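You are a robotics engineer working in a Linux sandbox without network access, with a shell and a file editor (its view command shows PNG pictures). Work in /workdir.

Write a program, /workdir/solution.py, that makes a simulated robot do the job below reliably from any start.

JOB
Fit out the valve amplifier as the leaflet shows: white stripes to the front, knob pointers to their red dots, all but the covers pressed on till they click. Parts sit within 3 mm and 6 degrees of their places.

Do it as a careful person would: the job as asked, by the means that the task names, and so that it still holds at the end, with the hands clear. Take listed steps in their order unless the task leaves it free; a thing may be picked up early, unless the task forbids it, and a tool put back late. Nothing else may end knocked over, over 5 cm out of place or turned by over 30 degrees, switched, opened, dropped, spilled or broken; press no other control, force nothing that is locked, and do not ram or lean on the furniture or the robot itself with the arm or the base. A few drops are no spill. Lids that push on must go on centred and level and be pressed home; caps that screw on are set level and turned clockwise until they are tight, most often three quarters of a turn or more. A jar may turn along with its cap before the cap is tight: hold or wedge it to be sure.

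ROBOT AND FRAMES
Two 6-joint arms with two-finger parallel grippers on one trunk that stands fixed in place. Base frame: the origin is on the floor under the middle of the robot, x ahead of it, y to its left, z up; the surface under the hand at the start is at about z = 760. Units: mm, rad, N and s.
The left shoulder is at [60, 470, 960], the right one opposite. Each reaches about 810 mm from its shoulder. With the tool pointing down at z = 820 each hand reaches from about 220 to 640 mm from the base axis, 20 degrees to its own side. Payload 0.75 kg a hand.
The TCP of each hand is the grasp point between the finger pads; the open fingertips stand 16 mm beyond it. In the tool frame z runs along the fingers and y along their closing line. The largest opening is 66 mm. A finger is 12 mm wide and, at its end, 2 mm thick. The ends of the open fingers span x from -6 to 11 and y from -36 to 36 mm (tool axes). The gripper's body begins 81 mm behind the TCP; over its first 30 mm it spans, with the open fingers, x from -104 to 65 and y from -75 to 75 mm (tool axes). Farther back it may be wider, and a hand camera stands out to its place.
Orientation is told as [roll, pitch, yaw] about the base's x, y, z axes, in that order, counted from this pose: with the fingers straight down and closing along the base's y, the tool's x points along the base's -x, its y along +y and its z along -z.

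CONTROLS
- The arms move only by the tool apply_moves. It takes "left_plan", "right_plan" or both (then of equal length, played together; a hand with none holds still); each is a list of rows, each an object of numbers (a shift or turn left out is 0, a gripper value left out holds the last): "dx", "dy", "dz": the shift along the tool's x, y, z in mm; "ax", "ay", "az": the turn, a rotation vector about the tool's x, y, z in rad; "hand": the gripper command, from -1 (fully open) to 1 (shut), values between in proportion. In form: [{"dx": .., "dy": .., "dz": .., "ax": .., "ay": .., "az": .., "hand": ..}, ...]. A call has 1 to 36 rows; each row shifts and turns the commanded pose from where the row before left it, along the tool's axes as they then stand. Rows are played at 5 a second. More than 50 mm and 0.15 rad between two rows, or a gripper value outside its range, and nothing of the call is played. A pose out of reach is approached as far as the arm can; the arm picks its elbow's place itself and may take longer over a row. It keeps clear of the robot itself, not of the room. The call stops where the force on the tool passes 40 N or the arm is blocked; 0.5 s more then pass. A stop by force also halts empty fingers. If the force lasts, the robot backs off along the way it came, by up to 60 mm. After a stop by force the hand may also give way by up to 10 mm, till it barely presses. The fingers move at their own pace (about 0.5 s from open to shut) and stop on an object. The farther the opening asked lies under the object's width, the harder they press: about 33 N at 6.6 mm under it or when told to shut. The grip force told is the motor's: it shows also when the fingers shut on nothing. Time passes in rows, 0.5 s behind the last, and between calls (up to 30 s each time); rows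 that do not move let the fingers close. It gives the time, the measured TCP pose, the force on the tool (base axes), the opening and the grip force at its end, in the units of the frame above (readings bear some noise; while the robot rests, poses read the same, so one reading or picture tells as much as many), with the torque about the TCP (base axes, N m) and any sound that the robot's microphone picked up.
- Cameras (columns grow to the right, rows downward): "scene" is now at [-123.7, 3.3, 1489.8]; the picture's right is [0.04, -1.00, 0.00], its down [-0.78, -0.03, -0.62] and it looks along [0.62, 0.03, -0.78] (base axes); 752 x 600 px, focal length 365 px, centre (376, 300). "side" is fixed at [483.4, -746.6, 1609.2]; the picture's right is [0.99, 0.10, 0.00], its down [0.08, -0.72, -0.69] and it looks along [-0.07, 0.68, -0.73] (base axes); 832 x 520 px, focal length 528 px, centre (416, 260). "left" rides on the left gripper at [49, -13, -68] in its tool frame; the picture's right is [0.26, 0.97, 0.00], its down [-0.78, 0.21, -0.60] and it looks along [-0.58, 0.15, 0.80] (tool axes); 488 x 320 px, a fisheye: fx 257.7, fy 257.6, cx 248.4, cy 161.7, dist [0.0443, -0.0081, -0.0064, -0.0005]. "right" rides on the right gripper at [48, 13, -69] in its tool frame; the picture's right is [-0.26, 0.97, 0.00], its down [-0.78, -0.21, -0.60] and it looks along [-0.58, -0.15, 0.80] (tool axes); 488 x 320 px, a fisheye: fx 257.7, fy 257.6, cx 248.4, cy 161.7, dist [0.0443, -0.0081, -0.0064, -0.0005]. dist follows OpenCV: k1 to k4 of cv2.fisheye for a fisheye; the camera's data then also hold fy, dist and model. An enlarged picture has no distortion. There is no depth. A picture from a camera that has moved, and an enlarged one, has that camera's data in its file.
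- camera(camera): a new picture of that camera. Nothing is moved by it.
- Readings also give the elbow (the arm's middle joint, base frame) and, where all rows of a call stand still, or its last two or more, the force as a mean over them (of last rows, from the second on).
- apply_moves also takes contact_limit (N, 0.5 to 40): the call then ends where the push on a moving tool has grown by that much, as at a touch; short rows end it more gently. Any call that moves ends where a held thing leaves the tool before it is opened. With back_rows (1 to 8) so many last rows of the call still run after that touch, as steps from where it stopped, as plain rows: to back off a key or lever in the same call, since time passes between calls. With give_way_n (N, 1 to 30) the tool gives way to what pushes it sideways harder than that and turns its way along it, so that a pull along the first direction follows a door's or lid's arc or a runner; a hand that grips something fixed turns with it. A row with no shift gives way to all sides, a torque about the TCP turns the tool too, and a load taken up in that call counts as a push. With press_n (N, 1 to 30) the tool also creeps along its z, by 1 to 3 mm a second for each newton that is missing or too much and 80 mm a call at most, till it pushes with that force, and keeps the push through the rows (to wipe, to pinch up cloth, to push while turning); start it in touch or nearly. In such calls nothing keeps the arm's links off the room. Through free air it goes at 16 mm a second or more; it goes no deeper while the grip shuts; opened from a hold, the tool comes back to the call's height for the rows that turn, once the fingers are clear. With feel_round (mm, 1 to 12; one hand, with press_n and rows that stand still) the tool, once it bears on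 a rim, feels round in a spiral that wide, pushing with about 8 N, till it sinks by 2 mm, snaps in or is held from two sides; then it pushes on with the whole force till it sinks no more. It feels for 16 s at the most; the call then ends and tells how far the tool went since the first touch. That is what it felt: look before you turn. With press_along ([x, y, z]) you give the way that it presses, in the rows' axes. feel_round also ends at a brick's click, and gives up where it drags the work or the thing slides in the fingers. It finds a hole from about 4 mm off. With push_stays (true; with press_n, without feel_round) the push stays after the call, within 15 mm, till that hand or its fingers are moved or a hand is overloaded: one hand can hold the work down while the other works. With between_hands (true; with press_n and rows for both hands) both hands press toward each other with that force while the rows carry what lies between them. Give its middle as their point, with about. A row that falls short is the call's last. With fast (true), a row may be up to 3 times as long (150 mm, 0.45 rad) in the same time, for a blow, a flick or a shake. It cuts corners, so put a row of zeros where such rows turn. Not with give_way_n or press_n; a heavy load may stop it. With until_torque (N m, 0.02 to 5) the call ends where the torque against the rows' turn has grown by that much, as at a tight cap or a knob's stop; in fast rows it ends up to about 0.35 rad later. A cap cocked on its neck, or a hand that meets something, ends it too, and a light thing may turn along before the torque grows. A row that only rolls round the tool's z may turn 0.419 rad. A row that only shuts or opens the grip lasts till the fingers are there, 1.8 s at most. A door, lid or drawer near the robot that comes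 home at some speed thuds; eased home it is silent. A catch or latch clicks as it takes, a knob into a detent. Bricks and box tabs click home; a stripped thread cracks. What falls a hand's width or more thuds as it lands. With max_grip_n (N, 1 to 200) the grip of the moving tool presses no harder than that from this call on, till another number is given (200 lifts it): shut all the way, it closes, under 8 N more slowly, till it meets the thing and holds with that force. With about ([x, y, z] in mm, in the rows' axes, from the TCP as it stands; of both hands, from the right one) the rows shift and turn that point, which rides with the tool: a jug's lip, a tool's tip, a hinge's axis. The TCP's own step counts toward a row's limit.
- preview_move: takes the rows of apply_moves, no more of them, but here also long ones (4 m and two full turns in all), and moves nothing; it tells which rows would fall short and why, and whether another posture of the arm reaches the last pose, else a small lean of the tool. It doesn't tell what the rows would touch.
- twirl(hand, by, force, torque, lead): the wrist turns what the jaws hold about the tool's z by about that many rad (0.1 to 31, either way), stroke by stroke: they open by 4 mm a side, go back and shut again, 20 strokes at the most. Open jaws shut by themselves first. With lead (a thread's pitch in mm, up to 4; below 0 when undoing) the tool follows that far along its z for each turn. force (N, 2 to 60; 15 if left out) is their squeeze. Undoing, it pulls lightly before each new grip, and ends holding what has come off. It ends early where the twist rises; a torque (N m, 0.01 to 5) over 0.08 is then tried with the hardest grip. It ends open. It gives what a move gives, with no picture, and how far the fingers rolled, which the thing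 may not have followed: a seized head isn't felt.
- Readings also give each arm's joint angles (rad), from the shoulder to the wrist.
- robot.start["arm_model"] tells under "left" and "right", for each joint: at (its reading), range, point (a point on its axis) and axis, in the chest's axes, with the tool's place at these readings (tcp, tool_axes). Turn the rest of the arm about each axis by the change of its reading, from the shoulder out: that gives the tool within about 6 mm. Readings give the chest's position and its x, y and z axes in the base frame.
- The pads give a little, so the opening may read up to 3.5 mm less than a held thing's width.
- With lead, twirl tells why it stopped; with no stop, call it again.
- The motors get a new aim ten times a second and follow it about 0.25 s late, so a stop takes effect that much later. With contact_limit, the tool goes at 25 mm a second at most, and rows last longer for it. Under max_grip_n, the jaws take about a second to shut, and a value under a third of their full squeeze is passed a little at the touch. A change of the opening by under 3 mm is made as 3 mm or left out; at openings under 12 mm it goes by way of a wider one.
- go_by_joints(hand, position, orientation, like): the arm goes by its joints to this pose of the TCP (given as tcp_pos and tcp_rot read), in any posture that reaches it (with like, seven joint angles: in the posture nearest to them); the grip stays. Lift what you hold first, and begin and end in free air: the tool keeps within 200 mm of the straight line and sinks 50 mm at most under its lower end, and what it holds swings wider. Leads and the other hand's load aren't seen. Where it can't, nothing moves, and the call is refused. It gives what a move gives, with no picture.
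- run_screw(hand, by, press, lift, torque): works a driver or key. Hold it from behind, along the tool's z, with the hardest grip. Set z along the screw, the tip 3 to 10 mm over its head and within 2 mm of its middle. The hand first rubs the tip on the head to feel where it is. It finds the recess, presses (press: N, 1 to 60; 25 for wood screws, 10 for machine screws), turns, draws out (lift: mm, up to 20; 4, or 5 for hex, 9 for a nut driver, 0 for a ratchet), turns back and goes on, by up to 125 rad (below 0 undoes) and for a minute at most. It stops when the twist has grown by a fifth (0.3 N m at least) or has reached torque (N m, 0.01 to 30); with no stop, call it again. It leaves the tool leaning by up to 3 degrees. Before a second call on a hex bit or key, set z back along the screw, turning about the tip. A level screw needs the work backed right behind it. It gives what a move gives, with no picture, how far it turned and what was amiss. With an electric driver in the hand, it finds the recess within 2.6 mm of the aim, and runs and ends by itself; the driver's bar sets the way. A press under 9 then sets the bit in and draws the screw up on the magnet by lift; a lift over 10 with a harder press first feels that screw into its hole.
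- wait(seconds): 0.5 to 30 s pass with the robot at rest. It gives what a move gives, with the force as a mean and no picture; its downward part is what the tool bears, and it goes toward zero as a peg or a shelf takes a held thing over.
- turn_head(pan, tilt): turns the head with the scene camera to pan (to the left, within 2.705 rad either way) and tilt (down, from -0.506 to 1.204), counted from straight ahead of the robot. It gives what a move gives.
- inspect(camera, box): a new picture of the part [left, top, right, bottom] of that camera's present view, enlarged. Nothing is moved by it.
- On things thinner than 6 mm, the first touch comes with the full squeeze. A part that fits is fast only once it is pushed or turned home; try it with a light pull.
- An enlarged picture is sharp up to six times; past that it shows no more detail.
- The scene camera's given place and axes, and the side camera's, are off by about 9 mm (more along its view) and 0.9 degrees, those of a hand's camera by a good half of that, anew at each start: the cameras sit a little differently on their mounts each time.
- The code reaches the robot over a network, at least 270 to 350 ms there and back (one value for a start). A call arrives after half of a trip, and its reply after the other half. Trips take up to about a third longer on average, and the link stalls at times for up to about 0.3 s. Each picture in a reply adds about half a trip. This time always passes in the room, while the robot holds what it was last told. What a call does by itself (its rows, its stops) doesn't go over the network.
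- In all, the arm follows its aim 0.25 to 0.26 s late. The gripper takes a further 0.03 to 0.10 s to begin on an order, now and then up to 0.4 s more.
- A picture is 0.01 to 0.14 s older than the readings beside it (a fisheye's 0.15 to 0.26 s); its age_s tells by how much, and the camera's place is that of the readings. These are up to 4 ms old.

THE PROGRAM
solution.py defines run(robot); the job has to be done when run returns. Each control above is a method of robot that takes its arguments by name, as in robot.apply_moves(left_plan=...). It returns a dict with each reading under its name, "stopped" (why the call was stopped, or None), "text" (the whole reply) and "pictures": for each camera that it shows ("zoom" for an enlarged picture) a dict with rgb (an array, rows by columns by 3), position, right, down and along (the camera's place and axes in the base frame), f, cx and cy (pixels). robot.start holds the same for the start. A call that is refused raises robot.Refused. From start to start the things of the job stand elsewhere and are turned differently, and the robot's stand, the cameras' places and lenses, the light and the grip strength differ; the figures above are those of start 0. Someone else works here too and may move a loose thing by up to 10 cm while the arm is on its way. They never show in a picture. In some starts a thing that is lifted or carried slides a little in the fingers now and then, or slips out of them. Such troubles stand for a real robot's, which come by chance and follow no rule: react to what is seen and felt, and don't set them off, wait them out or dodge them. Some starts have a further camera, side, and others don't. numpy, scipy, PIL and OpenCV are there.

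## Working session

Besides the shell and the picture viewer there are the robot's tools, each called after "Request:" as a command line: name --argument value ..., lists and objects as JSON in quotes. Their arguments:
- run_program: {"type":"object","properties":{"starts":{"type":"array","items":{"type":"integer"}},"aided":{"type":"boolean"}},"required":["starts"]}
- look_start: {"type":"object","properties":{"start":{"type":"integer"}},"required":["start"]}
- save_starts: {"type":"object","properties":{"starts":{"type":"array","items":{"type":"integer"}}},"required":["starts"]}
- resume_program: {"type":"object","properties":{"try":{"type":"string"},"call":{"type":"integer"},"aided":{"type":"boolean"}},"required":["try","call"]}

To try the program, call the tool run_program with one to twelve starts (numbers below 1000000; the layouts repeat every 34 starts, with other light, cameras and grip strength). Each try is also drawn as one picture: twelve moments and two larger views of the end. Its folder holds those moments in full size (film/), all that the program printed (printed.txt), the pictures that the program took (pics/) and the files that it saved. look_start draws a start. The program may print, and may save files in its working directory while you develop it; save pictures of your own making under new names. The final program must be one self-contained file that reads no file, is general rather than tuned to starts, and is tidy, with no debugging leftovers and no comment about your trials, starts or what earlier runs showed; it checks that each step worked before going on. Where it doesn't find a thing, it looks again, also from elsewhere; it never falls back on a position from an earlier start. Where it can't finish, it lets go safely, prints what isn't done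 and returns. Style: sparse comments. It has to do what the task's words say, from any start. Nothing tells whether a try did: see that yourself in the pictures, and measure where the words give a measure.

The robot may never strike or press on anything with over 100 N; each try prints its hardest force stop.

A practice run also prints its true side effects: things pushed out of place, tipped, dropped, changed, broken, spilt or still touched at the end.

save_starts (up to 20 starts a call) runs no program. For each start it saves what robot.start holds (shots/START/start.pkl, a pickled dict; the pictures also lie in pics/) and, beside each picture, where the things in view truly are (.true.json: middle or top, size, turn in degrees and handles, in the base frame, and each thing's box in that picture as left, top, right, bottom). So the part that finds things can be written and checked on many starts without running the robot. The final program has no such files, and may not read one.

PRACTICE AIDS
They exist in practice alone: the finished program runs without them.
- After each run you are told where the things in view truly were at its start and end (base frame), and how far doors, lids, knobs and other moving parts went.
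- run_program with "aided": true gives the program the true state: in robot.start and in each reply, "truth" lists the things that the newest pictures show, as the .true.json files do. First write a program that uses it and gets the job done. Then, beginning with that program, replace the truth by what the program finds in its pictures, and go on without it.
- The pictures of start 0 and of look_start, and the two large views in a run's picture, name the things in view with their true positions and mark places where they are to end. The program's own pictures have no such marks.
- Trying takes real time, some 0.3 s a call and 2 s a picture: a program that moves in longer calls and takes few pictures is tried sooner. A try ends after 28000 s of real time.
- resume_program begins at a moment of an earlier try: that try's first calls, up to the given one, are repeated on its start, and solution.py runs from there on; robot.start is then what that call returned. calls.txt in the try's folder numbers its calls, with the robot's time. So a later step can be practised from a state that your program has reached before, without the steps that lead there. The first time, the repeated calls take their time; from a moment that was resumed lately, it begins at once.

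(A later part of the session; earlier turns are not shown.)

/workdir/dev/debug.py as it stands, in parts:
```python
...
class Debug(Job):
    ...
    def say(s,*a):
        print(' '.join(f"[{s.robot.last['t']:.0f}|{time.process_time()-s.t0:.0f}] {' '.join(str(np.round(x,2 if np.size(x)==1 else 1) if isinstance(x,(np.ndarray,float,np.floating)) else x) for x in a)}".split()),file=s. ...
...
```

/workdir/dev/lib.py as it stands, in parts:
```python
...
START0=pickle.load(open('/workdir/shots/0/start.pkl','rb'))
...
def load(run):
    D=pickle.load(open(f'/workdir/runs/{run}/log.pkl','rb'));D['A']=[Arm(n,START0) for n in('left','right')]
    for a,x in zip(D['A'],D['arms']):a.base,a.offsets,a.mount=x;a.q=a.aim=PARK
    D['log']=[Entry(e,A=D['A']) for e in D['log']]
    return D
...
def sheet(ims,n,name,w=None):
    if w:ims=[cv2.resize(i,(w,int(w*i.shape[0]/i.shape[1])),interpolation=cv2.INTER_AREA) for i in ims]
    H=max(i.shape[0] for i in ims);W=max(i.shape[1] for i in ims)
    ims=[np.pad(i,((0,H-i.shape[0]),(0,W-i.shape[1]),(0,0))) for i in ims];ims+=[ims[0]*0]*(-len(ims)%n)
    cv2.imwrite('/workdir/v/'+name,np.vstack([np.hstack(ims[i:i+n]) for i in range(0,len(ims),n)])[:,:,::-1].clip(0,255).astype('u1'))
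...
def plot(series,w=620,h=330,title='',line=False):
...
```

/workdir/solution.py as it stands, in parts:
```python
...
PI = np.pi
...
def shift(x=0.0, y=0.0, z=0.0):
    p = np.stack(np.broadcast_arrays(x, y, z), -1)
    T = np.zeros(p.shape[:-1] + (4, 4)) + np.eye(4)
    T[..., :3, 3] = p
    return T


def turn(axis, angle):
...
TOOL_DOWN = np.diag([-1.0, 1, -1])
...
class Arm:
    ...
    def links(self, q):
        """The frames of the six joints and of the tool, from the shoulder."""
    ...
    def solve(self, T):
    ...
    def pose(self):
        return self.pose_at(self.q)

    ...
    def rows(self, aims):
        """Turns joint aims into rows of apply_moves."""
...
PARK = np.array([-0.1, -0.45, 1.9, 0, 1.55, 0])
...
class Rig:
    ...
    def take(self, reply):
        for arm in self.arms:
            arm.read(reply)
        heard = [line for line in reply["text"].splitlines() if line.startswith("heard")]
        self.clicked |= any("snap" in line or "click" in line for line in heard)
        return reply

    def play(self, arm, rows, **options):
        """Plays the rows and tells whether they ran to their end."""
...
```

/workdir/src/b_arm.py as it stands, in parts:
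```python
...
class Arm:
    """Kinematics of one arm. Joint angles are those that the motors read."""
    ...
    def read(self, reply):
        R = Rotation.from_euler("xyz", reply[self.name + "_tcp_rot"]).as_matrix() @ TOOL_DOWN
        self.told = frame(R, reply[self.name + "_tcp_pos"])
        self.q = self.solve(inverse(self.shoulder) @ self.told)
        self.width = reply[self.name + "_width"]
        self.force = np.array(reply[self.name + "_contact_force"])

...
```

View /workdir/start0/pics/000_scene.png

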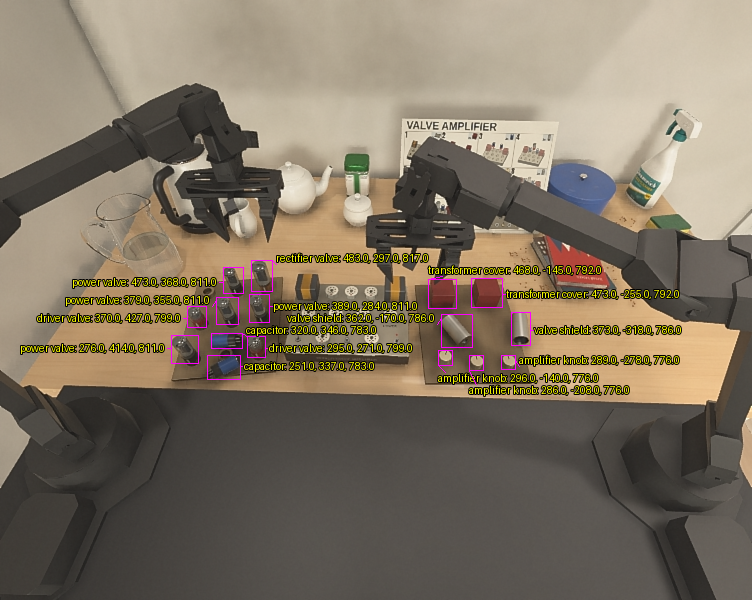

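```bash
cd /workdir && sed -E "s/(left|right) joints allow[^]]*\]//" runs/011_start3/notes.txt | grep -v "TEXT $" | awk -F'[[|]' '$2>520' | cut -c1-170 | head -190
```

```text
[522|11] settled 2 [1.5 0.3 0.3]
[523|11] probe 2 [ 1. -0.9 1.8 -0.1 -0.6 -0.4] [ 0.4 -0.5 5.3]
[531|12] settled 2 [0.6 0.8 0.8]
[533|12] probe 3 [ 2.5 -2.7 2.4 -1.2 -1.1 -0.5] [-5.9 -6.1 3.2]
[535|12] fit 20 [-0.1 -0.3 -0.3 0.2 0.1 0. ] 0.84 197 2.34 0.13
[541|12] settled 2 [0.7 0.2 0.5]
[543|12] probe 4 [ 1.6 -0.2 0.3 -0.1 -0.7 0. ] [2. 0. 7.6]
[550|12] settled 2 [-0.5 -0.4 3.2]
[553|12] probe 5 [ 1.7 -1.8 1.8 -0.5 -0.9 -0.2] [5.3 2.8 9. ]
[554|12] fit 21 [-0.2 0.4 0.2 -0.1 0.8 -0.2] 0.79 188 2.59 0.19
[558|12] settled 0 [0.1 0.6 2.3]
[560|12] probe 6 [ 1.3 0.1 0.3 0.1 -0.8 0. ] [0.6 0.6 6. ]
[568|12] settled 2 [-0.8 -1.1 1.5]
[570|12] probe 7 [ 2. -3.1 2.1 -1. -1.2 0. ] [0.4 0.4 2.8]
[572|12] PLAN transformer cover [ 69.9 105.6 132.5] up True right 1.77 h34/t33
[574|12] fit 22 [-0.3 -0. -0.4 0.1 -0.1 -0. ] 0.81 197 2.53 0.15
[578|12] settled 0 [-0.1 -0.4 1.9]
[580|12] probe 0 [-1.8 1.8 -5.2 0.3 0.7 0.2] [-4.7 -4.8 0.5]
[583|12] down [-0.5 1.5 3.9 -0.1 0.2 0.5] [0.6 0.6 2.7]
[584|12] press 4 [-1.2 -1. -3.3] [-0.1 -0. -0.1] F [6.1 6.3 5.3]
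[590|12] PLACED transformer cover False
[590|12] PLAN transformer cover [ 92.9 -348.4 31.7] up True right 0.0 h34/t0
[596|12] fit 23 [ 0.9 -0.2 2.5 -0.3 -0.2 0.1] 0.85 258 0.02 1.42
[601|12] pick pick [-0.1 0.1 -1.2 -0.8 0.2 -0.3]
[601|12] settled 0 [0.1 0.1 1.2]
[603|12] width 53.1
[605|12] fit 24 [-0.3 0.5 -1.3 -0. -0.6 -0.1] 0.8 232 1.37 0.06
[605|12] PLAN transformer cover [ 93. -346.2 62. ] up True right 0.04 h36/t0
[610|13] fit 25 [-0.7 -0.2 -0.2 -0.5 0. -0.3] 0.85 208 1.89 0.14
[618|13] settled 2 [-0.5 1.5 -1.1]
[620|13] probe 0 [-1.8 0.4 -5.4 0.3 0.6 -0. ] [-0.5 0.4 1.7]
[623|13] down [-2.4 1. 1.6 0. 1. -0.1] [2.1 0.1 1.3]
[625|13] press 4 [-0.6 -0.3 -1.3] [-0.1 0.1 0.2] F [ 0.8 -0.5 4.6]
[630|13] PLACED transformer cover False
[630|13] PLAN capacitor [-123.7 246. 24.8] lying False left 6.67 h20/t90 h53/t0
[644|13] fit 26 [-0.8 2.1 -0.6 -0.1 -0.7 -0.1] 0.54 247 mark 125 0.51 0.01 2.11
[648|13] pick pick [ 0.8 -2.4 -5.4 -0.1 0.7 -0.2]
[648|13] width 43.2
[652|13] SETBACK capacitor the grasp failed
[652|14] PLAN capacitor [-124.6 243.8 24.5] lying True left 7.16 h20/t90 h53/t15
[654|14] fit 27 [ 0.1 -0.4 -0.3 -0.1 0.2 -0. ] 0.53 217 mark 71 0.03 0.0 1.52
[658|14] pick pick [-0.2 -1.1 -5.8 0.2 -0.1 -0.8]
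[658|14] width 43.2
[662|14] SETBACK capacitor the grasp failed
[662|14] PLAN rectifier valve [ 99.2 205.1 57.9] up True left 1.3 h63/t30
[670|15] fit 28 [-2.7 -1. -0.4 0.3 0.3 0. ] 0.56 207 mark 0 0.58 0.01 1.53
[674|15] pick pick [ 0.1 1.8 2.3 0.3 -0. -0. ]
[677|15] settled 1 [2.7 0.3 2.7]
[678|15] width 33.9
[680|15] fit 29 [ 0. 1.7 1.1 1.5 -3.1 0. ] 0.58 210 mark 2 0.60 1.33 0.09
[680|15] PLAN rectifier valve [105.3 206.8 88.3] up True left 1.15 h65/t31
[686|15] fit 30 [ 2.6 -0.2 -1.4 -0.4 -1.5 0. ] 0.58 175 mark 0 0.71 1.8 0.11
[689|15] settled 0 [-0. -0.1 3.7]
[691|15] probe 0 [ 0.5 -0.4 -4.1 0.1 -0.2 0.3] [-2.4 3. 1.4]
[693|15] down [ 0.1 0.4 2.8 -0.1 -0.3 0.3] [ 0.1 -1.5 3.1]
[695|15] press 7 [-0.8 1.9 -1.9] [0.8 0.8 0.4] F [ 4.3 -6.7 10.1]
[696|15] press 14 [-1.4 2.6 -2.4] [1.1 0.9 0.4] F [ 8.8 -13.2 15.9]
[698|15] press 20 [-1.6 2.6 -2.4] [ 1.1 0.9 -0.3] F [ 3.7 -6.1 18.5]
[700|15] TEXT  heard: snap
[700|15] press 26 [-1. 2.2 -2.7] [ 1. 0.7 -0.2] F [ 10.8 -16.9 18. ]
[705|15] PLACED rectifier valve True
[705|17] PLAN power valve [ 4.1 200.6 51.9] up True right 1.44 h66/t30
[720|17] fit 31 [-4.1 -1.5 1. -0.2 0.3 0. ] 0.57 174 mark 1 0.75 0.01 1.41
[724|17] pick pick [-0.6 0.6 -0.3 0. -0.4 1.5]
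[724|17] settled 0 [ 0.4 -0.8 -0.1]
[726|17] width 26.7
[728|17] fit 32 [ 0.3 -0.3 0.9 -0.4 0. 0. ] 0.54 138 mark 2 0.73 0.73 0.03
[728|17] PLAN power valve [ 7.8 200.6 82.3] up True right 1.1 h63/t30
[734|17] fit 33 [-1.1 -0.3 0.2 0.6 0.7 -0. ] 0.65 166 mark -1 0.94 0.71 0.05
[742|17] settled 2 [-3.2 -2.8 -2.6]
[743|17] probe 0 [ 0.8 1.7 -7.2 0.5 0.1 -0. ] [-0.4 0.2 1. ]
[745|17] down [ 0. 1. 1.9 0.3 0. -0. ] [-1.7 -1.7 8. ]
[746|17] press 7 [-0.1 -0.2 -0.4] [ 0.5 -0.4 -0.8] F [ 6.6 4.7 13.2]
[748|17] press 14 [-0.6 -1. -0.8] [ 0.2 -0.4 0.3] F [ 7.9 5.5 17.5]
[750|17] TEXT  heard: snap
[750|17] press 20 [-0.9 -1.3 -0.9] [-0.1 -0.3 0.5] F [12. 10.6 16.2]
[756|17] PLACED power valve True
[756|19] PLAN power valve [ 95.1 276.8 51.2] up True left 1.3 h53/t30
[767|19] fit 34 [-2.7 -0.8 -0.2 0.7 -0. 0.1] 0.56 210 mark -1 0.49 0.01 1.71
[772|19] pick pick [ 0.6 3.7 0.8 0.1 -0.1 -0.9]
[775|19] settled 1 [4.1 1.9 0.4]
[777|19] width 27.6
[779|19] fit 35 [ 0.2 0.6 0.7 -1.1 -2.9 0. ] 0.47 195 mark 2 0.52 0.42 0.04
[779|19] PLAN power valve [106.3 277.7 83.4] up True left 1.2 h53/t31
[785|19] fit 36 [ 2. -0.7 -0.9 -0.8 -2.7 0. ] 0.53 144 mark 2 0.56 0.96 0.05
[793|19] settled 2 [ 1.1 2. -3.2]
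[794|19] probe 0 [-1.5 -0.2 -3.3 0.3 -0.7 0.2] [ 1.7 -3.7 4.7]
[796|19] down [-1.4 0.7 3. 0.5 -0.5 0.4] [ 1.2 -2.9 3.2]
[798|19] press 7 [-0.7 1.4 -2.3] [ 0.4 1. -0.1] F [-0.4 -2.6 6. ]
[800|19] press 14 [-1.4 2.5 -2.9] [1.2 1.3 0. ] F [ 1.5 -8. 14.6]
[802|19] press 20 [-1.6 3. -2.8] [1.2 1.4 0.3] F [ 6.6 -13. 19.1]
[803|19] press 26 [-1.8 3.3 -2.8] [1.3 1.2 0.2] F [ 4.9 -13.9 23.3]
[805|19] press 32 [-2. 3.4 -2.9] [ 1.3 0.9 -0.4] F [ 4.9 -12.7 25.8]
[810|19] PLACED power valve False
[810|20] PLAN power valve [-96.6 340.7 52.1] up True left 0.32 h66/t15
[816|21] fit 37 [-0.3 1.2 0.3 0.2 0.1 -0. ] 0.55 201 mark -2 0.63 0.0 2.01
[821|21] pick pick [-1.6 0.8 -1. -0.3 -0.2 -0.5]
[822|21] settled 1 [ 0.9 0.8 -0.6]
[823|21] width 26.7
[826|21] fit 38 [-2.8 0.5 1.1 2.9 1.7 -0. ] 0.51 150 mark -2 0.76 1.52 0.1
[826|21] PLAN power valve [-94.6 343.1 80.9] up True left 0.26 h64/t14
[831|21] fit 39 [ 3. 1. -1.2 0.1 -2.6 0.1] 0.65 158 mark -1 0.86 0.68 0.06
[839|21] settled 2 [ 1.3 2.2 -1.2]
[841|21] probe 0 [-0.6 0.5 -4.3 0.3 -0.1 0. ] [ 0.4 -2.2 2.8]
[842|21] down [-0.8 0.5 1.5 0.4 0.1 0. ] [ 2.8 -7.5 10.9]
[844|21] press 7 [0. 0.3 0. ] [-0.3 -0.3 0.2] F [ 2.8 -5.1 13.3]
[846|21] press 14 [-1. 0.9 -0.3] [0. 0.2 0.3] F [ 5.3 -11.6 14.4]
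[848|21] press 20 [-2.1 1.1 -0.4] [0.6 0.8 0. ] F [-0.7 -1.3 15.7]
[850|21] TEXT  heard: snap
[850|21] press 26 [-0.6 0.9 -1.4] [0.1 0.7 0.1] F [ 7.2 -14.6 19.8]
[854|21] PLACED power valve True
[854|22] PLAN power valve [-14.5 264.7 52.4] up True left 0.0 h53/t0
[860|22] fit 40 [-1.4 1.7 0.7 0.4 0.1 -0. ] 0.52 207 mark 1 0.89 0.01 1.13
[865|22] pick pick [ 0.6 -0.9 -0.6 0. 0.2 0. ]
[865|22] settled 0 [-1.1 0.2 0.6]
[866|22] width 27.0
[868|22] fit 41 [-2.6 0.6 -0.4 1.2 0.7 0. ] 0.52 142 mark 0 0.95 1.0 0.09
[868|22] PLAN power valve [-15.2 267.4 76.3] up True left 0.0 h54/t1
[872|22] TEXT  heard: thud
[872|22] fit 42 [-0.4 0.2 -1. 1.2 0.6 0. ] 0.12 145 mark -66 0.16 0.18 0.01
[872|22] fit 43 [-1.7 6.4 -2.8 0.1 2. -0.1] 0.21 136 mark -105 0.15 0.3 0.01
[872|22] SETBACK power valve the part is not where the hand took it
```

```bash
cd /workdir && cat > dev/e7.py <<'EOF'
def run(robot):
    s=Debug(robot);L=[]
    def both(ds,tag,n=1,still=0):
        plans={a.name+'_plan':a.rows(np.linspace(a.aim,a.aim+ds,n+1)[1:])+[{}]*still for a in s.arms}
        r=s.take(s.robot.apply_moves(**plans))
        L.append(dict(tag=tag,t=r['t'],stopped=r['stopped'],**{a.name:dict(q=a.q,aim=a.aim,J=r[a.name+'_joint angles'],F=a.force,T=r[a.name+'_ft_torque']) for a in s.arms}))
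    try:
        for a in s.arms:
            a.aim=PARK;pose=a.shoulder@a.links(a.aim)[-1]
            s.take(s.robot.go_by_joints(hand=a.name,position=pose[:3,3].tolist(),orientation=Rotation.from_matrix(pose[:3,:3]@TOOL_DOWN).as_euler("xyz").tolist(),like=np.insert(a.aim,2,0).tolist()))
        for a,(r,tilt,az) in zip(s.arms,((430,0,0.0),(660,.5,0.9))):
            q=a.solve(turn(2,-a.side*az)@shift(r,0,-10)@turn(1,PI-tilt))
            s.play(a,a.rows(np.linspace(a.aim,q,16)[1:]))
        E=np.eye(6)/1000
        for i in range(4):both(0*E[0],'zero')
        for i in range(14):both(0.02*E[5],'tiny')
        for i in range(14):both(3*E[5]*(-1)**i,'roll')
        for sg,n in((1,8),(-1,30),(1,30)):
            for i in range(n):both(2*sg*E[1],'j1')
        for sg,n in((1,14),(-1,18),(1,18)):
            for i in range(n):both(2*sg*E[2],'j2')
        for sg,n in((1,10),(-1,12),(1,12)):
            for i in range(n):both(sg*(E[0]+2*E[3]+2*E[4]+2*E[5]),'j0345')
        d=np.array([20,30,-30,20,20,20])/1000
        for i in range(10):
            both(-d*2,'away',2);both(d*2,'back',3)
        for i in range(8):
            both(-d*2,'away',2);both(d*2,'backstill',3,3)
    except Exception:s.say(traceback.format_exc());raise
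    finally:pickle.dump(L,open('log.pkl','wb'))
EOF
cat src/*.py dev/debug.py dev/e7.py > solution.py
```

```text
(no output)
```

Request:
run_program --starts '[0,3]' --aided true

```text
start 0: the program ran to its end; ended at 264 s after 224 calls; force stops 0; side effects: none; picture: runs/012_start0/film.png
truly, at the start (base frame, mm): transformer cover middle [468.0, -145.0, 792.0], turned -88.0 degrees; transformer cover middle [473.0, -255.0, 792.0], turned -88.0 degrees; power valve middle [276.0, 414.0, 811.0], turned -82.0 degrees; power valve middle [379.0, 355.0, 811.0], turned -82.0 degrees; power valve middle [389.0, 284.0, 811.0], turned -82.0 degrees; power valve middle [473.0, 368.0, 811.0], turned -82.0 degrees; driver valve middle [295.0, 271.0, 799.0], turned -82.0 degrees; driver valve middle [370.0, 427.0, 799.0], turned -82.0 degrees; rectifier valve middle [483.0, 297.0, 817.0], turned -82.0 degrees; capacitor middle [251.0, 337.0, 783.0], turned -51.0 degrees; capacitor middle [320.0, 346.0, 783.0], turned 100.0 degrees; valve shield middle [362.0, -170.0, 786.0], turned -157.0 degrees; valve shield middle [373.0, -318.0, 786.0], turned 60.0 degrees; amplifier knob middle [296.0, -140.0, 776.0], turned -107.0 degrees; amplifier knob middle [286.0, -208.0, 776.0], turned -88.0 degrees; amplifier knob middle [289.0, -278.0, 776.0], turned -88.0 degrees
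truly, at the end (base frame, mm): transformer cover middle [468.0, -145.0, 792.0], turned -88.0 degrees; transformer cover middle [473.0, -255.0, 792.0], turned -88.0 degrees; power valve middle [276.0, 414.0, 811.0], turned -82.0 degrees; power valve middle [379.0, 355.0, 811.0], turned -82.0 degrees; power valve middle [389.0, 284.0, 811.0], turned -82.0 degrees; power valve middle [473.0, 368.0, 811.0], turned -82.0 degrees; driver valve middle [295.0, 271.0, 799.0], turned -82.0 degrees; driver valve middle [370.0, 427.0, 799.0], turned -82.0 degrees; rectifier valve middle [483.0, 297.0, 817.0], turned -82.0 degrees; capacitor middle [251.0, 337.0, 783.0], turned -51.0 degrees; capacitor middle [320.0, 346.0, 783.0], turned 100.0 degrees; valve shield middle [362.0, -170.0, 786.0], turned -157.0 degrees; valve shield middle [373.0, -318.0, 786.0], turned 60.0 degrees; amplifier knob middle [296.0, -140.0, 776.0], turned -107.0 degrees; amplifier knob middle [286.0, -208.0, 776.0], turned -88.0 degrees; amplifier knob middle [289.0, -278.0, 776.0], turned -88.0 degrees

start 3: the program ran to its end; ended at 259 s after 224 calls; force stops 0; side effects: none; picture: runs/012_start3/film.png
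truly, at the start (base frame, mm): transformer cover middle [474.0, -333.0, 792.0], turned -105.0 degrees; transformer cover middle [474.0, -424.0, 792.0], turned -89.0 degrees; power valve middle [286.0, 266.0, 811.0], turned -87.0 degrees; power valve middle [368.0, 190.0, 811.0], turned -65.0 degrees; power valve middle [387.0, 126.0, 811.0], turned -87.0 degrees; power valve middle [479.0, 202.0, 811.0], turned -87.0 degrees; driver valve middle [292.0, 122.0, 799.0], turned -87.0 degrees; driver valve middle [381.0, 270.0, 799.0], turned -87.0 degrees; rectifier valve middle [482.0, 130.0, 817.0], turned -87.0 degrees; capacitor middle [259.0, 171.0, 783.0], turned -132.0 degrees; capacitor middle [505.0, 280.0, 783.0], turned -160.0 degrees; valve shield middle [387.0, -263.0, 786.0], turned -110.0 degrees; valve shield middle [366.0, -483.0, 786.0], turned 0.0 degrees; amplifier knob middle [287.0, -301.0, 776.0], turned -89.0 degrees; amplifier knob middle [270.0, -351.0, 776.0], turned -66.0 degrees; amplifier knob middle [289.0, -441.0, 776.0], turned -89.0 degrees
truly, at the end (base frame, mm): transformer cover middle [474.0, -333.0, 792.0], turned -105.0 degrees; transformer cover middle [474.0, -424.0, 792.0], turned -89.0 degrees; power valve middle [286.0, 266.0, 811.0], turned -87.0 degrees; power valve middle [368.0, 190.0, 811.0], turned -65.0 degrees; power valve middle [387.0, 126.0, 811.0], turned -87.0 degrees; power valve middle [479.0, 202.0, 811.0], turned -87.0 degrees; driver valve middle [292.0, 122.0, 799.0], turned -87.0 degrees; driver valve middle [381.0, 270.0, 799.0], turned -87.0 degrees; rectifier valve middle [482.0, 130.0, 817.0], turned -87.0 degrees; capacitor middle [259.0, 171.0, 783.0], turned -132.0 degrees; capacitor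 middle [505.0, 280.0, 783.0], turned -160.0 degrees; valve shield middle [387.0, -263.0, 786.0], turned -110.0 degrees; valve shield middle [366.0, -483.0, 786.0], turned 0.0 degrees; amplifier knob middle [287.0, -301.0, 776.0], turned -89.0 degrees; amplifier knob middle [270.0, -351.0, 776.0], turned -66.0 degrees; amplifier knob middle [289.0, -441.0, 776.0], turned -89.0 degrees
```

```bash
cd /workdir && cat > /tmp/p.py <<'EOF'
exec(open('/workdir/dev/lib.py').read())
L=pickle.load(open('runs/012_start0/log.pkl','rb'));ims=[]
for j in range(6):
  for h in('left','right'):
    q=np.array([l[h]['q'] for l in L]);a=np.array([l[h]['aim'] for l in L]);n=np.arange(len(L))
    m=np.array([l['tag']!='away' for l in L])
    ims.append(plot([(n[m],(a[m,j]-a[0,j])*1000),(n[m],(q[m,j]-a[0,j])*1000)],w=800,h=230,title=f'{h} j{j}'))
sheet(ims,2,'s.png')
print(L[0]['left']['q'],L[0]['right']['q'])
EOF
python3 /tmp/p.py
```

```text
[-0.01  0.28  1.58  0.    1.29 -0.  ] [ 0.9   0.86  0.7   0.    1.12 -0.  ]
```

View /workdir/v/s.png

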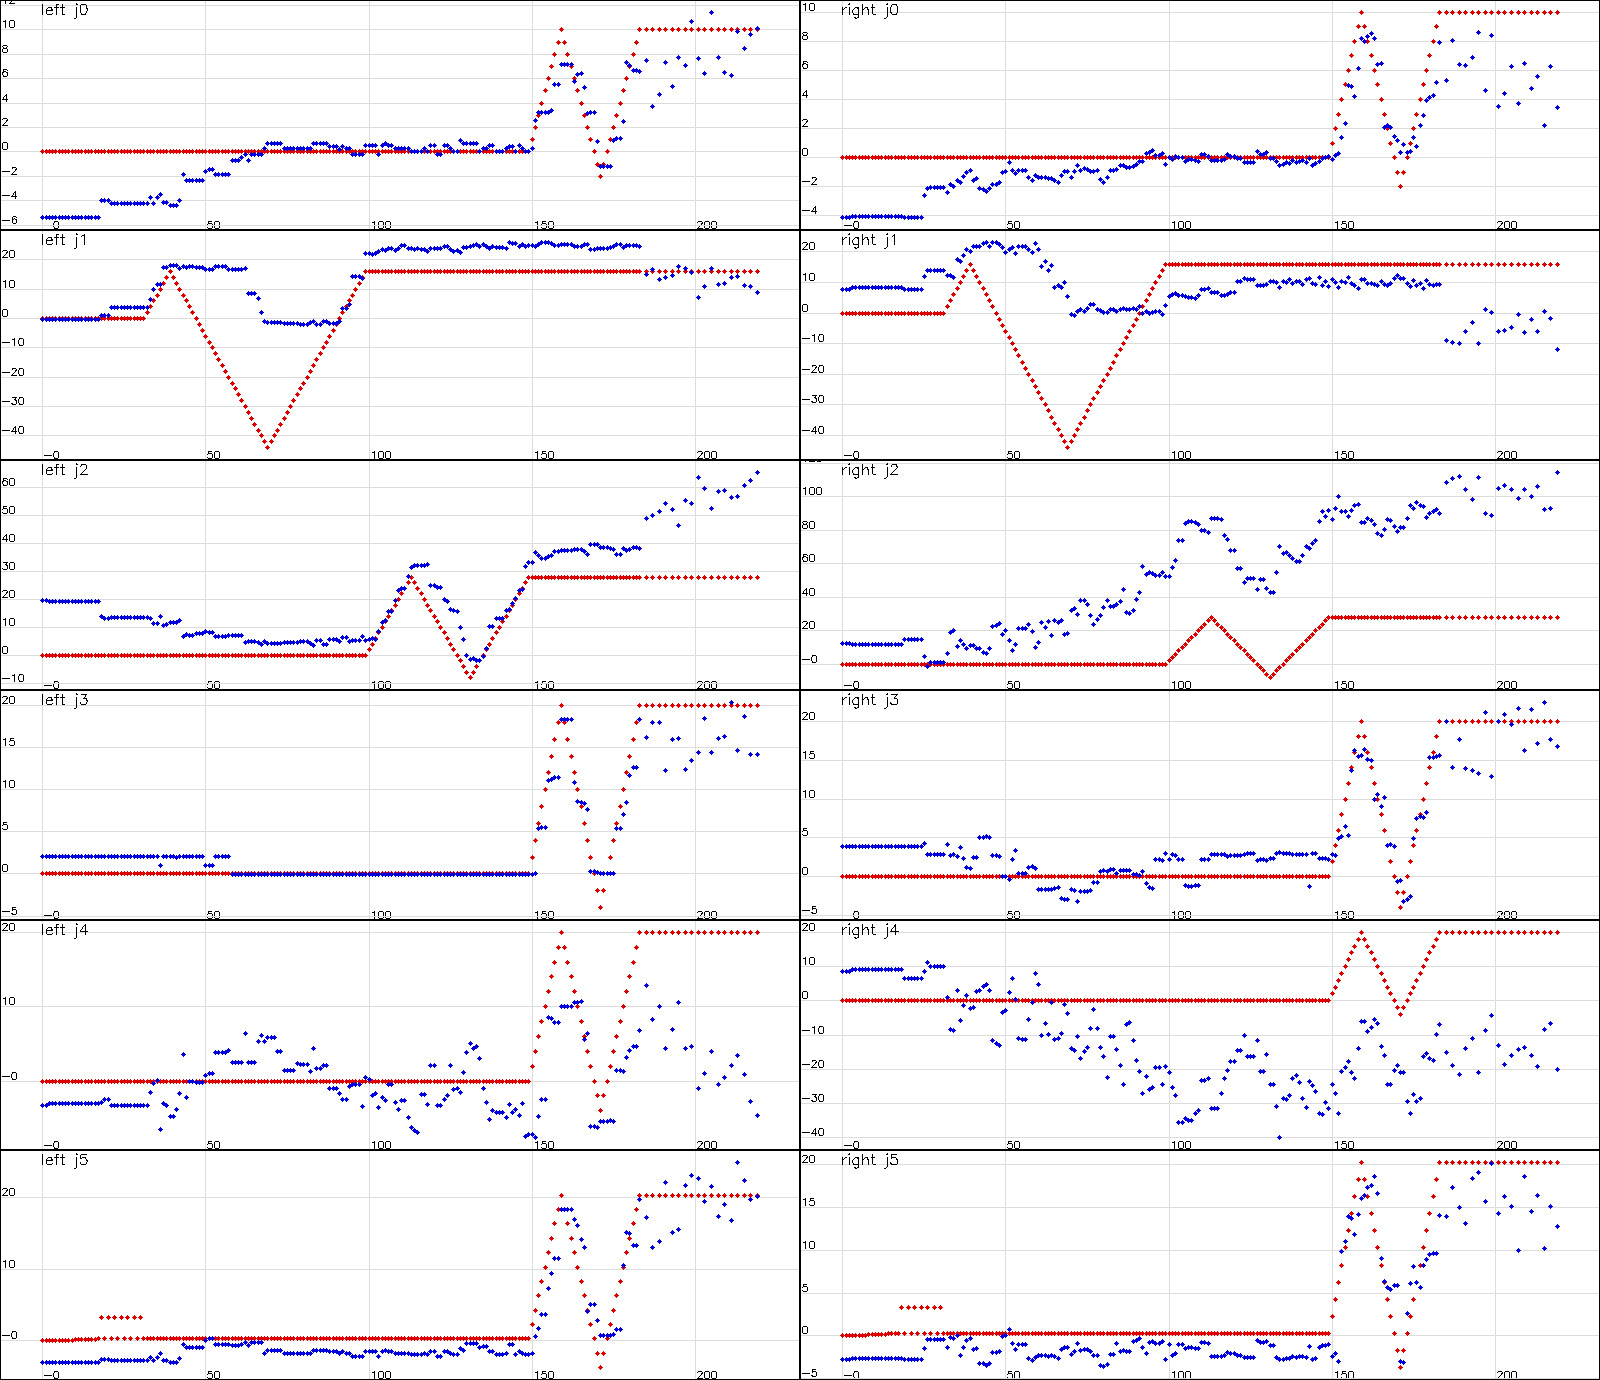

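```bash
cd /workdir && cat > /tmp/p.py <<'EOF'
exec(open('/workdir/dev/lib.py').read())
L=pickle.load(open('runs/012_start0/log.pkl','rb'));ims=[]
np.set_printoptions(precision=1)
for h,rg in (('left',list(range(14,46))+list(range(148,166))),('right',range(28,62))):
  a0=L[0][h]['aim']
  for i in rg:
    l=L[i];d=l[h];J=np.array(d['J'])[[0,1,3,4,5,6]]
    tau=kin.jac(h,d['q']).T@np.r_[d['F'],d['T']]
    print(i,l['tag'],'aim',*[f'{x:3.0f}' for x in (d['aim']-a0)*1000],'| q',*[f'{x:5.1f}' for x in (d['q']-a0)*1000],'| J',*[f'{x:3.0f}' for x in (J-a0)*1000],'| tau',*[f'{x:5.2f}' for x in tau])
EOF
python3 /tmp/p.py
```

```text
14 tiny aim   0   0   0   0   0   0 | q  -5.4  -0.4  19.4   2.0  -3.0  -3.0 | J  -5  -0  19   2  -2  -3 | tau -0.08  0.32  2.18 -0.05  1.55 -0.02
15 tiny aim   0   0   0   0   0   0 | q  -5.4  -0.4  19.4   2.0  -3.0  -3.0 | J  -5  -0  19   2  -2  -3 | tau -0.30  0.42  2.04 -0.14  1.39 -0.01
16 tiny aim   0   0   0   0   0   0 | q  -5.4  -0.4  19.4   2.0  -3.0  -3.0 | J  -5  -0  19   2  -2  -3 | tau -0.48  0.52  2.50 -0.18  1.66 -0.00
17 tiny aim   0   0   0   0   0   0 | q  -5.4  -0.4  19.4   2.0  -3.0  -3.0 | J  -5  -0  19   2  -2  -3 | tau  0.09  0.76  2.49  0.09  1.53  0.02
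18 roll aim   0   0   0   0   0   3 | q  -4.0   0.9  14.0   2.1  -2.9  -2.5 | J  -3  -0  14   2  -2  -2 | tau -0.36  0.48  2.40 -0.14  1.39 -0.03
19 roll aim   0   0   0   0   0   0 | q  -4.0   1.1  13.3   2.1  -2.4  -2.5 | J  -3  -0  14   2  -2  -2 | tau  0.07  0.57  2.42  0.01  1.40 -0.04
20 roll aim   0   0   0   0   0   3 | q  -4.0   1.1  13.3   2.1  -2.4  -2.5 | J  -3  -0  14   2  -2  -2 | tau -0.38  0.50  2.23 -0.16  1.28 -0.01
21 roll aim   0   0   0   0   0   0 | q  -4.2   3.9  13.4   2.0  -3.3  -2.8 | J  -3   4  14   2  -2  -2 | tau  0.01  0.68  2.68 -0.00  1.57 -0.02
22 roll aim   0   0   0   0   0   3 | q  -4.2   3.9  13.4   2.0  -3.3  -2.8 | J  -3   4  14   2  -2  -2 | tau -0.12  0.55  2.18 -0.08  1.29 -0.02
23 roll aim   0   0   0   0   0   0 | q  -4.2   3.9  13.4   2.0  -3.3  -2.8 | J  -3   4  14   2  -2  -2 | tau  0.14  0.73  2.47  0.04  1.41 -0.02
24 roll aim   0   0   0   0   0   3 | q  -4.2   3.9  13.4   2.0  -3.3  -2.8 | J  -3   4  14   2  -2  -2 | tau -0.53  0.65  2.74 -0.24  1.64  0.01
25 roll aim   0   0   0   0   0   0 | q  -4.2   3.9  13.4   2.0  -3.3  -2.8 | J  -3   4  14   2  -2  -2 | tau -0.17  0.91  2.52 -0.11  1.34 -0.05
26 roll aim   0   0   0   0   0   3 | q  -4.2   3.9  13.4   2.0  -3.3  -2.8 | J  -3   4  14   2  -2  -2 | tau -0.35  0.77  2.40 -0.14  1.31 -0.00
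27 roll aim   0   0   0   0   0   0 | q  -4.2   3.9  13.4   2.0  -3.3  -2.8 | J  -3   4  14   2  -2  -2 | tau -0.04  0.43  2.36 -0.03  1.45 -0.06
28 roll aim   0   0   0   0   0   3 | q  -4.2   3.9  13.4   2.0  -3.3  -2.8 | J  -3   4  14   2  -2  -2 | tau -0.20  0.65  2.41 -0.09  1.41 -0.02
29 roll aim   0   0   0   0   0   0 | q  -4.2   3.9  13.4   2.0  -3.3  -2.8 | J  -3   4  14   2  -2  -2 | tau -0.25  0.45  2.64 -0.11  1.67 -0.02
30 roll aim   0   0   0   0   0   3 | q  -4.2   3.9  13.4   2.0  -3.3  -2.8 | J  -3   4  14   2  -2  -2 | tau -0.30  0.81  2.66 -0.14  1.50 -0.01
31 roll aim   0   0   0   0   0   0 | q  -4.2   3.9  13.4   2.0  -3.3  -2.8 | J  -3   4  14   2  -2  -2 | tau -0.20  0.18  1.52 -0.05  0.93  0.02
32 j1 aim   0   2   0   0   0   0 | q  -4.2   3.9  13.4   2.0  -3.3  -2.8 | J  -3   4  14   2  -2  -2 | tau -0.07  0.48  1.49 -0.09  0.87 -0.06
33 j1 aim   0   4   0   0   0   0 | q  -3.7   6.4  13.1   2.0  -1.5  -2.3 | J  -3   6  14   2  -0  -2 | tau  0.15  0.44  2.45  0.08  1.43  0.01
34 j1 aim   0   6   0   0   0   0 | q  -4.2  10.0  11.3   2.0  -0.3  -2.7 | J  -3   9  12   2  -0  -2 | tau -0.07  0.79  2.68  0.02  1.50  0.02
35 j1 aim   0   8   0   0   0   0 | q  -3.7  11.6  11.3   2.0   0.1  -2.3 | J  -3  11  12   2  -0  -2 | tau  0.09  0.39  2.03  0.05  1.36 -0.01
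36 j1 aim   0  10   0   0   0   0 | q  -3.5  11.7  13.8   1.0  -6.6  -1.8 | J  -3  13  12   2  -3  -2 | tau -0.08 -0.40  1.08 -0.02  1.09 -0.01
37 j1 aim   0  12   0   0   0   0 | q  -4.2  17.4  10.7   2.0  -3.0  -2.7 | J  -3  16  12   2  -3  -2 | tau  0.15  0.61  2.31  0.08  1.34  0.01
38 j1 aim   0  14   0   0   0   0 | q  -4.2  17.5  10.9   2.0  -3.3  -2.7 | J  -3  16  12   2  -3  -2 | tau -0.07 -0.04  1.41 -0.06  1.06 -0.02
39 j1 aim   0  16   0   0   0   0 | q  -4.4  18.0  11.8   2.0  -4.8  -3.0 | J  -3  18  12   2  -3  -2 | tau -0.25 -0.04  1.01 -0.08  0.86 -0.01
40 j1 aim   0  14   0   0   0   0 | q  -4.4  18.0  11.8   2.0  -4.8  -3.0 | J  -3  18  12   2  -3  -2 | tau -0.25  0.45  1.85 -0.09  1.08 -0.01
41 j1 aim   0  12   0   0   0   0 | q  -4.4  18.0  11.9   2.0  -3.8  -3.0 | J  -3  18  12   2  -3  -2 | tau -0.35  0.44  2.02 -0.17  1.12 -0.00
42 j1 aim   0  10   0   0   0   0 | q  -4.0  17.2  12.5   2.0  -1.6  -2.5 | J  -3  18  12   2  -0  -2 | tau -0.02  0.39  2.04 -0.04  1.15 -0.03
43 j1 aim   0   8   0   0   0   0 | q  -1.9  17.7   6.8   2.1   3.5  -0.4 | J  -2  18   7   2   4  -2 | tau -0.80  0.88  2.22 -0.33  1.04 -0.01
44 j1 aim   0   6   0   0   0   0 | q  -2.3  17.5   7.6   2.1  -2.1  -0.9 | J  -2  18   7   2  -2  -2 | tau -0.29 -0.17 -0.39 -0.12 -0.15 -0.01
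45 j1 aim   0   4   0   0   0   0 | q  -2.3  17.9   7.2   2.1  -0.0  -0.9 | J  -2  18   7   2  -0  -2 | tau -0.35  0.22  1.16 -0.14  0.61  0.01
148 j2 aim   0  16  26   0   0   0 | q   0.0  24.7  31.8  -0.1  -7.5  -1.9 | J   0  25  31   0  -5  -2 | tau  0.09 -0.65 -0.92  0.05 -0.28 -0.01
149 j2 aim   0  16  28   0   0   0 | q   0.0  24.9  33.3  -0.1  -7.2  -1.9 | J   0  25  33   0  -5  -2 | tau  0.29 -0.68 -1.15  0.14 -0.40 -0.00
150 j0345 aim   1  16  28   2   2   2 | q   0.3  24.9  33.3  -0.1  -7.2  -1.7 | J   0  25  33   0  -5  -2 | tau  0.04 -0.33 -0.77  0.03 -0.51 -0.00
151 j0345 aim   2  16  28   4   4   4 | q   2.6  24.7  36.9   0.0  -7.6   0.6 | J   3  25  37   0  -5   0 | tau -0.45 -0.78 -1.25 -0.21 -0.50 -0.02
152 j0345 aim   3  16  28   6   6   6 | q   3.2  25.1  35.7   5.4  -4.8   1.8 | J   3  25  37   5  -5   0 | tau -0.11 -0.44 -0.62 -0.16 -0.35 -0.06
153 j0345 aim   4  16  28   8   8   8 | q   3.2  25.7  34.8   5.5  -2.5   3.7 | J   3  25  37   5  -3   3 | tau -0.10 -1.04 -1.28 -0.04 -0.52  0.01
154 j0345 aim   5  16  28  10  10  10 | q   3.2  25.7  34.8   5.5  -2.5   3.7 | J   3  25  37   5  -3   3 | tau -0.09 -0.31 -0.64 -0.08 -0.42  0.00
155 j0345 aim   6  16  28  12  12  12 | q   3.3  26.0  35.4  11.1   8.6   7.3 | J   3  25  37  12   9   5 | tau  0.01  0.19  0.77 -0.08  0.35 -0.04
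156 j0345 aim   7  16  28  14  14  14 | q   3.4  25.6  35.8  11.3   8.4   9.4 | J   3  25  37  12   9   9 | tau  0.28  0.25  1.27 -0.00  0.66 -0.06
157 j0345 aim   8  16  28  16  16  16 | q   5.5  24.7  37.3  11.4   7.9  11.5 | J   5  25  37  12   9  10 | tau  0.38 -0.46 -0.48  0.13 -0.20 -0.01
158 j0345 aim   9  16  28  18  18  18 | q   5.5  24.7  37.3  11.4   7.9  11.5 | J   5  25  37  12   9  10 | tau  0.29 -0.19 -0.04  0.06  0.00 -0.04
159 j0345 aim  10  16  28  20  20  20 | q   7.1  25.2  37.4  18.3  10.0  18.3 | J   7  25  37  19  12  16 | tau -0.13 -0.28  0.13 -0.16  0.12 -0.07
160 j0345 aim   9  16  28  18  18  18 | q   7.1  25.2  37.4  18.3  10.0  18.3 | J   7  25  37  19  12  16 | tau -0.11  0.34  0.71 -0.13  0.20 -0.04
161 j0345 aim   8  16  28  16  16  16 | q   7.1  25.2  37.4  18.3  10.0  18.3 | J   7  25  37  19  12  16 | tau -0.12  0.13  0.23 -0.03  0.16 -0.00
162 j0345 aim   7  16  28  14  14  14 | q   7.1  25.2  37.4  18.3  10.0  18.3 | J   7  25  37  19  12  16 | tau -0.01 -0.59 -0.41  0.05  0.06  0.01
163 j0345 aim   6  16  28  12  12  12 | q   5.8  24.4  37.9  10.8  10.5  16.9 | J   7  25  37  10  12  16 | tau -0.24  0.23  1.30 -0.09  0.83  0.01
164 j0345 aim   5  16  28  10  10  10 | q   6.3  24.4  37.8   8.6  10.6  16.0 | J   7  25  37   9  12  16 | tau -0.30 -0.22  1.01 -0.09  0.86  0.03
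165 j0345 aim   4  16  28   8   8   8 | q   6.4  24.5  37.8   8.5  10.6  14.1 | J   7  25  37   9  12  14 | tau  0.06  0.81  2.45  0.05  1.30  0.01
28 roll aim   0   0   0   0   0   3 | q  -2.1  14.1   1.0   2.9   9.9  -0.4 | J  -1  13   3   3   9  -2 | tau  0.23  2.02  3.48  0.12  2.77  0.01
29 roll aim   0   0   0   0   0   0 | q  -2.1  14.1   1.0   2.9   9.9  -0.4 | J  -1  13   3   3   9  -2 | tau  0.02  1.46  3.26  0.04  2.80  0.02
30 roll aim   0   0   0   0   0   3 | q  -2.1  14.1   1.0   2.9   9.9  -0.4 | J  -1  13   3   3   9  -2 | tau -0.19  1.21  3.00 -0.05  2.65 -0.05
31 roll aim   0   0   0   0   0   0 | q  -2.1  14.1   1.0   2.9   9.9  -0.4 | J  -1  13   3   3   9  -2 | tau -0.83  2.08  3.38 -0.21  2.64 -0.01
32 j1 aim   0   2   0   0   0   0 | q  -2.4  12.3   6.6   4.2   1.1  -1.3 | J  -1  13   5   3   4  -2 | tau  0.38 -1.73 -1.36  0.17 -0.53  0.03
33 j1 aim   0   4   0   0   0   0 | q  -1.8  12.3  19.1   2.8  -8.3  -0.2 | J  -1  13  17   3  -5  -2 | tau  0.24 -1.05 -0.71  0.09 -0.21 -0.01
34 j1 aim   0   6   0   0   0   0 | q  -2.0  11.7  20.1   2.8  -8.8  -0.4 | J  -1  13  17   3  -5  -2 | tau -0.45 -1.07 -0.43 -0.05  0.14  0.03
35 j1 aim   0   8   0   0   0   0 | q  -1.6  17.6  10.4   2.6   2.9   0.1 | J  -1  17  12   3   2  -2 | tau -0.07  1.42  3.21 -0.01  2.72  0.00
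36 j1 aim   0  10   0   0   0   0 | q  -1.7  16.7  14.0   3.7  -5.7  -2.3 | J  -1  17  12   3  -3  -2 | tau  0.08 -1.18 -0.77  0.10 -0.17  0.04
37 j1 aim   0  12   0   0   0   0 | q  -1.3  18.7  11.8   2.4  -1.4  -1.3 | J  -1  18  12   3   0  -2 | tau -0.16  1.31  2.45 -0.05  1.94 -0.00
38 j1 aim   0  14   0   0   0   0 | q  -1.0  20.8   9.5   1.1   1.7  -0.5 | J  -1  20  12   3   0  -2 | tau -0.36  0.49  1.45 -0.06  1.32  0.04
39 j1 aim   0  16   0   0   0   0 | q  -0.9  20.1  11.0   1.0  -2.1  -0.3 | J  -1  20  12   3  -2  -2 | tau -0.21 -0.71 -0.26 -0.03  0.16  0.03
40 j1 aim   0  14   0   0   0   0 | q  -1.6  21.9  11.1   2.5  -2.0  -1.6 | J  -1  22  12   3  -2  -2 | tau  0.14  0.40  2.12  0.01  2.05 -0.03
41 j1 aim   0  12   0   0   0   0 | q  -1.5  21.7   9.5   2.5   2.8  -1.5 | J  -1  22  10   3   4  -2 | tau  0.07  1.63  3.25  0.06  2.66  0.03
42 j1 aim   0  10   0   0   0   0 | q  -2.2  21.7   9.1   5.0   3.1  -3.3 | J  -1  22  10   3   4  -2 | tau -0.34  0.85  1.66 -0.04  1.41  0.02
43 j1 aim   0   8   0   0   0   0 | q  -2.2  22.7   7.0   5.1   4.3  -3.3 | J  -1  22  10   3   4  -2 | tau -0.17 -0.96 -1.07  0.00 -0.60  0.01
44 j1 aim   0   6   0   0   0   0 | q  -2.3  23.1   6.2   5.1   4.7  -3.4 | J  -1  22  10   3   4  -2 | tau -0.64 -0.07  0.60 -0.11  0.67  0.01
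45 j1 aim   0   4   0   0   0   0 | q  -2.2  21.7   9.1   5.0   3.1  -3.3 | J  -1  22  10   3   4  -2 | tau  0.19  1.42  2.17  0.10  1.60 -0.02
46 j1 aim   0   2   0   0   0   0 | q  -1.9  23.0  22.5   2.7 -11.4  -2.0 | J  -1  20  26   2 -12  -2 | tau -0.22 -0.89 -2.05 -0.03 -1.70  0.01
47 j1 aim   0   0   0   0   0   0 | q  -1.9  23.0  23.4   2.7 -12.4  -2.0 | J  -1  20  27   2 -14  -2 | tau -0.84 -0.26 -0.73 -0.17 -0.67  0.03
48 j1 aim   0  -2   0   0   0   0 | q  -1.7  22.6  24.5   2.6 -13.1  -1.8 | J  -1  20  27   2 -14  -2 | tau -0.64 -0.02 -0.61 -0.13 -0.72  0.00
49 j1 aim   0  -4   0   0   0   0 | q  -1.1  21.5  17.9   0.0  -3.5  -0.1 | J  -1  22  17   2  -3  -2 | tau -0.12  2.61  3.10 -0.03  1.99 -0.01
50 j1 aim   0  -6   0   0   0   0 | q  -1.0  19.9  20.1  -0.0  -3.0   0.0 | J  -1  22  17   2   0  -2 | tau -0.27  1.31  2.16  0.01  1.62  0.05
51 j1 aim   0  -8   0   0   0   0 | q  -0.4  20.7  13.9  -0.3   2.4   0.7 | J  -1  22  12   2   4  -2 | tau  0.11  1.84  2.52  0.09  1.75  0.01
52 j1 aim   0 -10   0   0   0   0 | q  -0.9  21.5   7.9   2.2   6.5  -0.8 | J  -1  22   8   2   5  -2 | tau  0.03  0.17 -0.19 -0.05 -0.22  0.01
53 j1 aim   0 -12   0   0   0   0 | q  -1.1  19.6  12.1   3.4   0.3  -1.6 | J  -1  22   8   3   4  -2 | tau  0.57 -0.61 -1.18  0.11 -0.98 -0.04
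54 j1 aim   0 -14   0   0   0   0 | q  -0.9  21.7  21.1   0.4 -10.8  -1.0 | J  -1  20  22   2 -10  -2 | tau  0.18 -1.10 -2.70  0.08 -2.29  0.01
55 j1 aim   0 -16   0   0   0   0 | q  -0.9  21.7  21.5   0.4 -11.2  -1.0 | J  -1  20  22  -0 -10  -2 | tau -0.08  0.15 -1.62  0.01 -1.82 -0.00
56 j1 aim   0 -18   0   0   0   0 | q  -0.9  21.7  21.5   0.4 -11.2  -1.0 | J  -1  20  22  -0 -10  -2 | tau -0.20  0.80 -0.56 -0.04 -1.07 -0.02
57 j1 aim   0 -20   0   0   0   0 | q  -1.4  20.9  23.6   1.2  -5.5  -2.6 | J  -1  22  22  -0  -3  -2 | tau  0.52  1.68  1.41  0.19  0.59  0.01
58 j1 aim   0 -22   0   0   0   0 | q  -1.6  19.8  19.7   1.3  -0.5  -2.9 | J  -1  22  17  -0   2  -2 | tau -0.26  2.10  1.76 -0.00  0.77  0.05
59 j1 aim   0 -24   0   0   0   0 | q  -1.2  22.9  10.2   1.1   7.9  -2.5 | J  -1  22  13  -0   5  -2 | tau -0.07  1.99  1.81 -0.02  0.88 -0.01
60 j1 aim   0 -26   0   0   0   0 | q  -1.3  21.0  13.1  -1.7   4.9  -2.3 | J  -1  22  12  -3   7  -2 | tau  0.11  0.02 -0.94  0.06 -1.01  0.01
61 j1 aim   0 -28   0   0   0   0 | q  -1.4  15.4  24.7  -1.6 -10.1  -2.3 | J  -1  15  24  -2  -9  -2 | tau -0.25  0.45 -1.86 -0.05 -2.18  0.01
```

```bash
cd /workdir && cat > /tmp/p.py <<'EOF'
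exec(open('/workdir/dev/lib.py').read())
Ls=[pickle.load(open(f'runs/012_start{k}/log.pkl','rb')) for k in(0,3)];ims=[]
A={n:Arm(n,START0) for n in('left','right')}
for what in('j0','j1','j2','j4'):
  for h in('left','right'):
    ser=[]
    for L in Ls:
        q=np.array([l[h]['q'] for l in L]);a=np.array([l[h]['aim'] for l in L]);n=np.arange(len(L))
        j=int(what[1]);ser.append((n,(q-a)[:,j]*1000))
    ims.append(plot(ser,w=800,h=280,title=f'{h} {what} q-aim'))
sheet(ims,2,'s.png')
EOF
python3 /tmp/p.py; cat runs/012_start0/notes.txt | head
```

```text
(no output)
```

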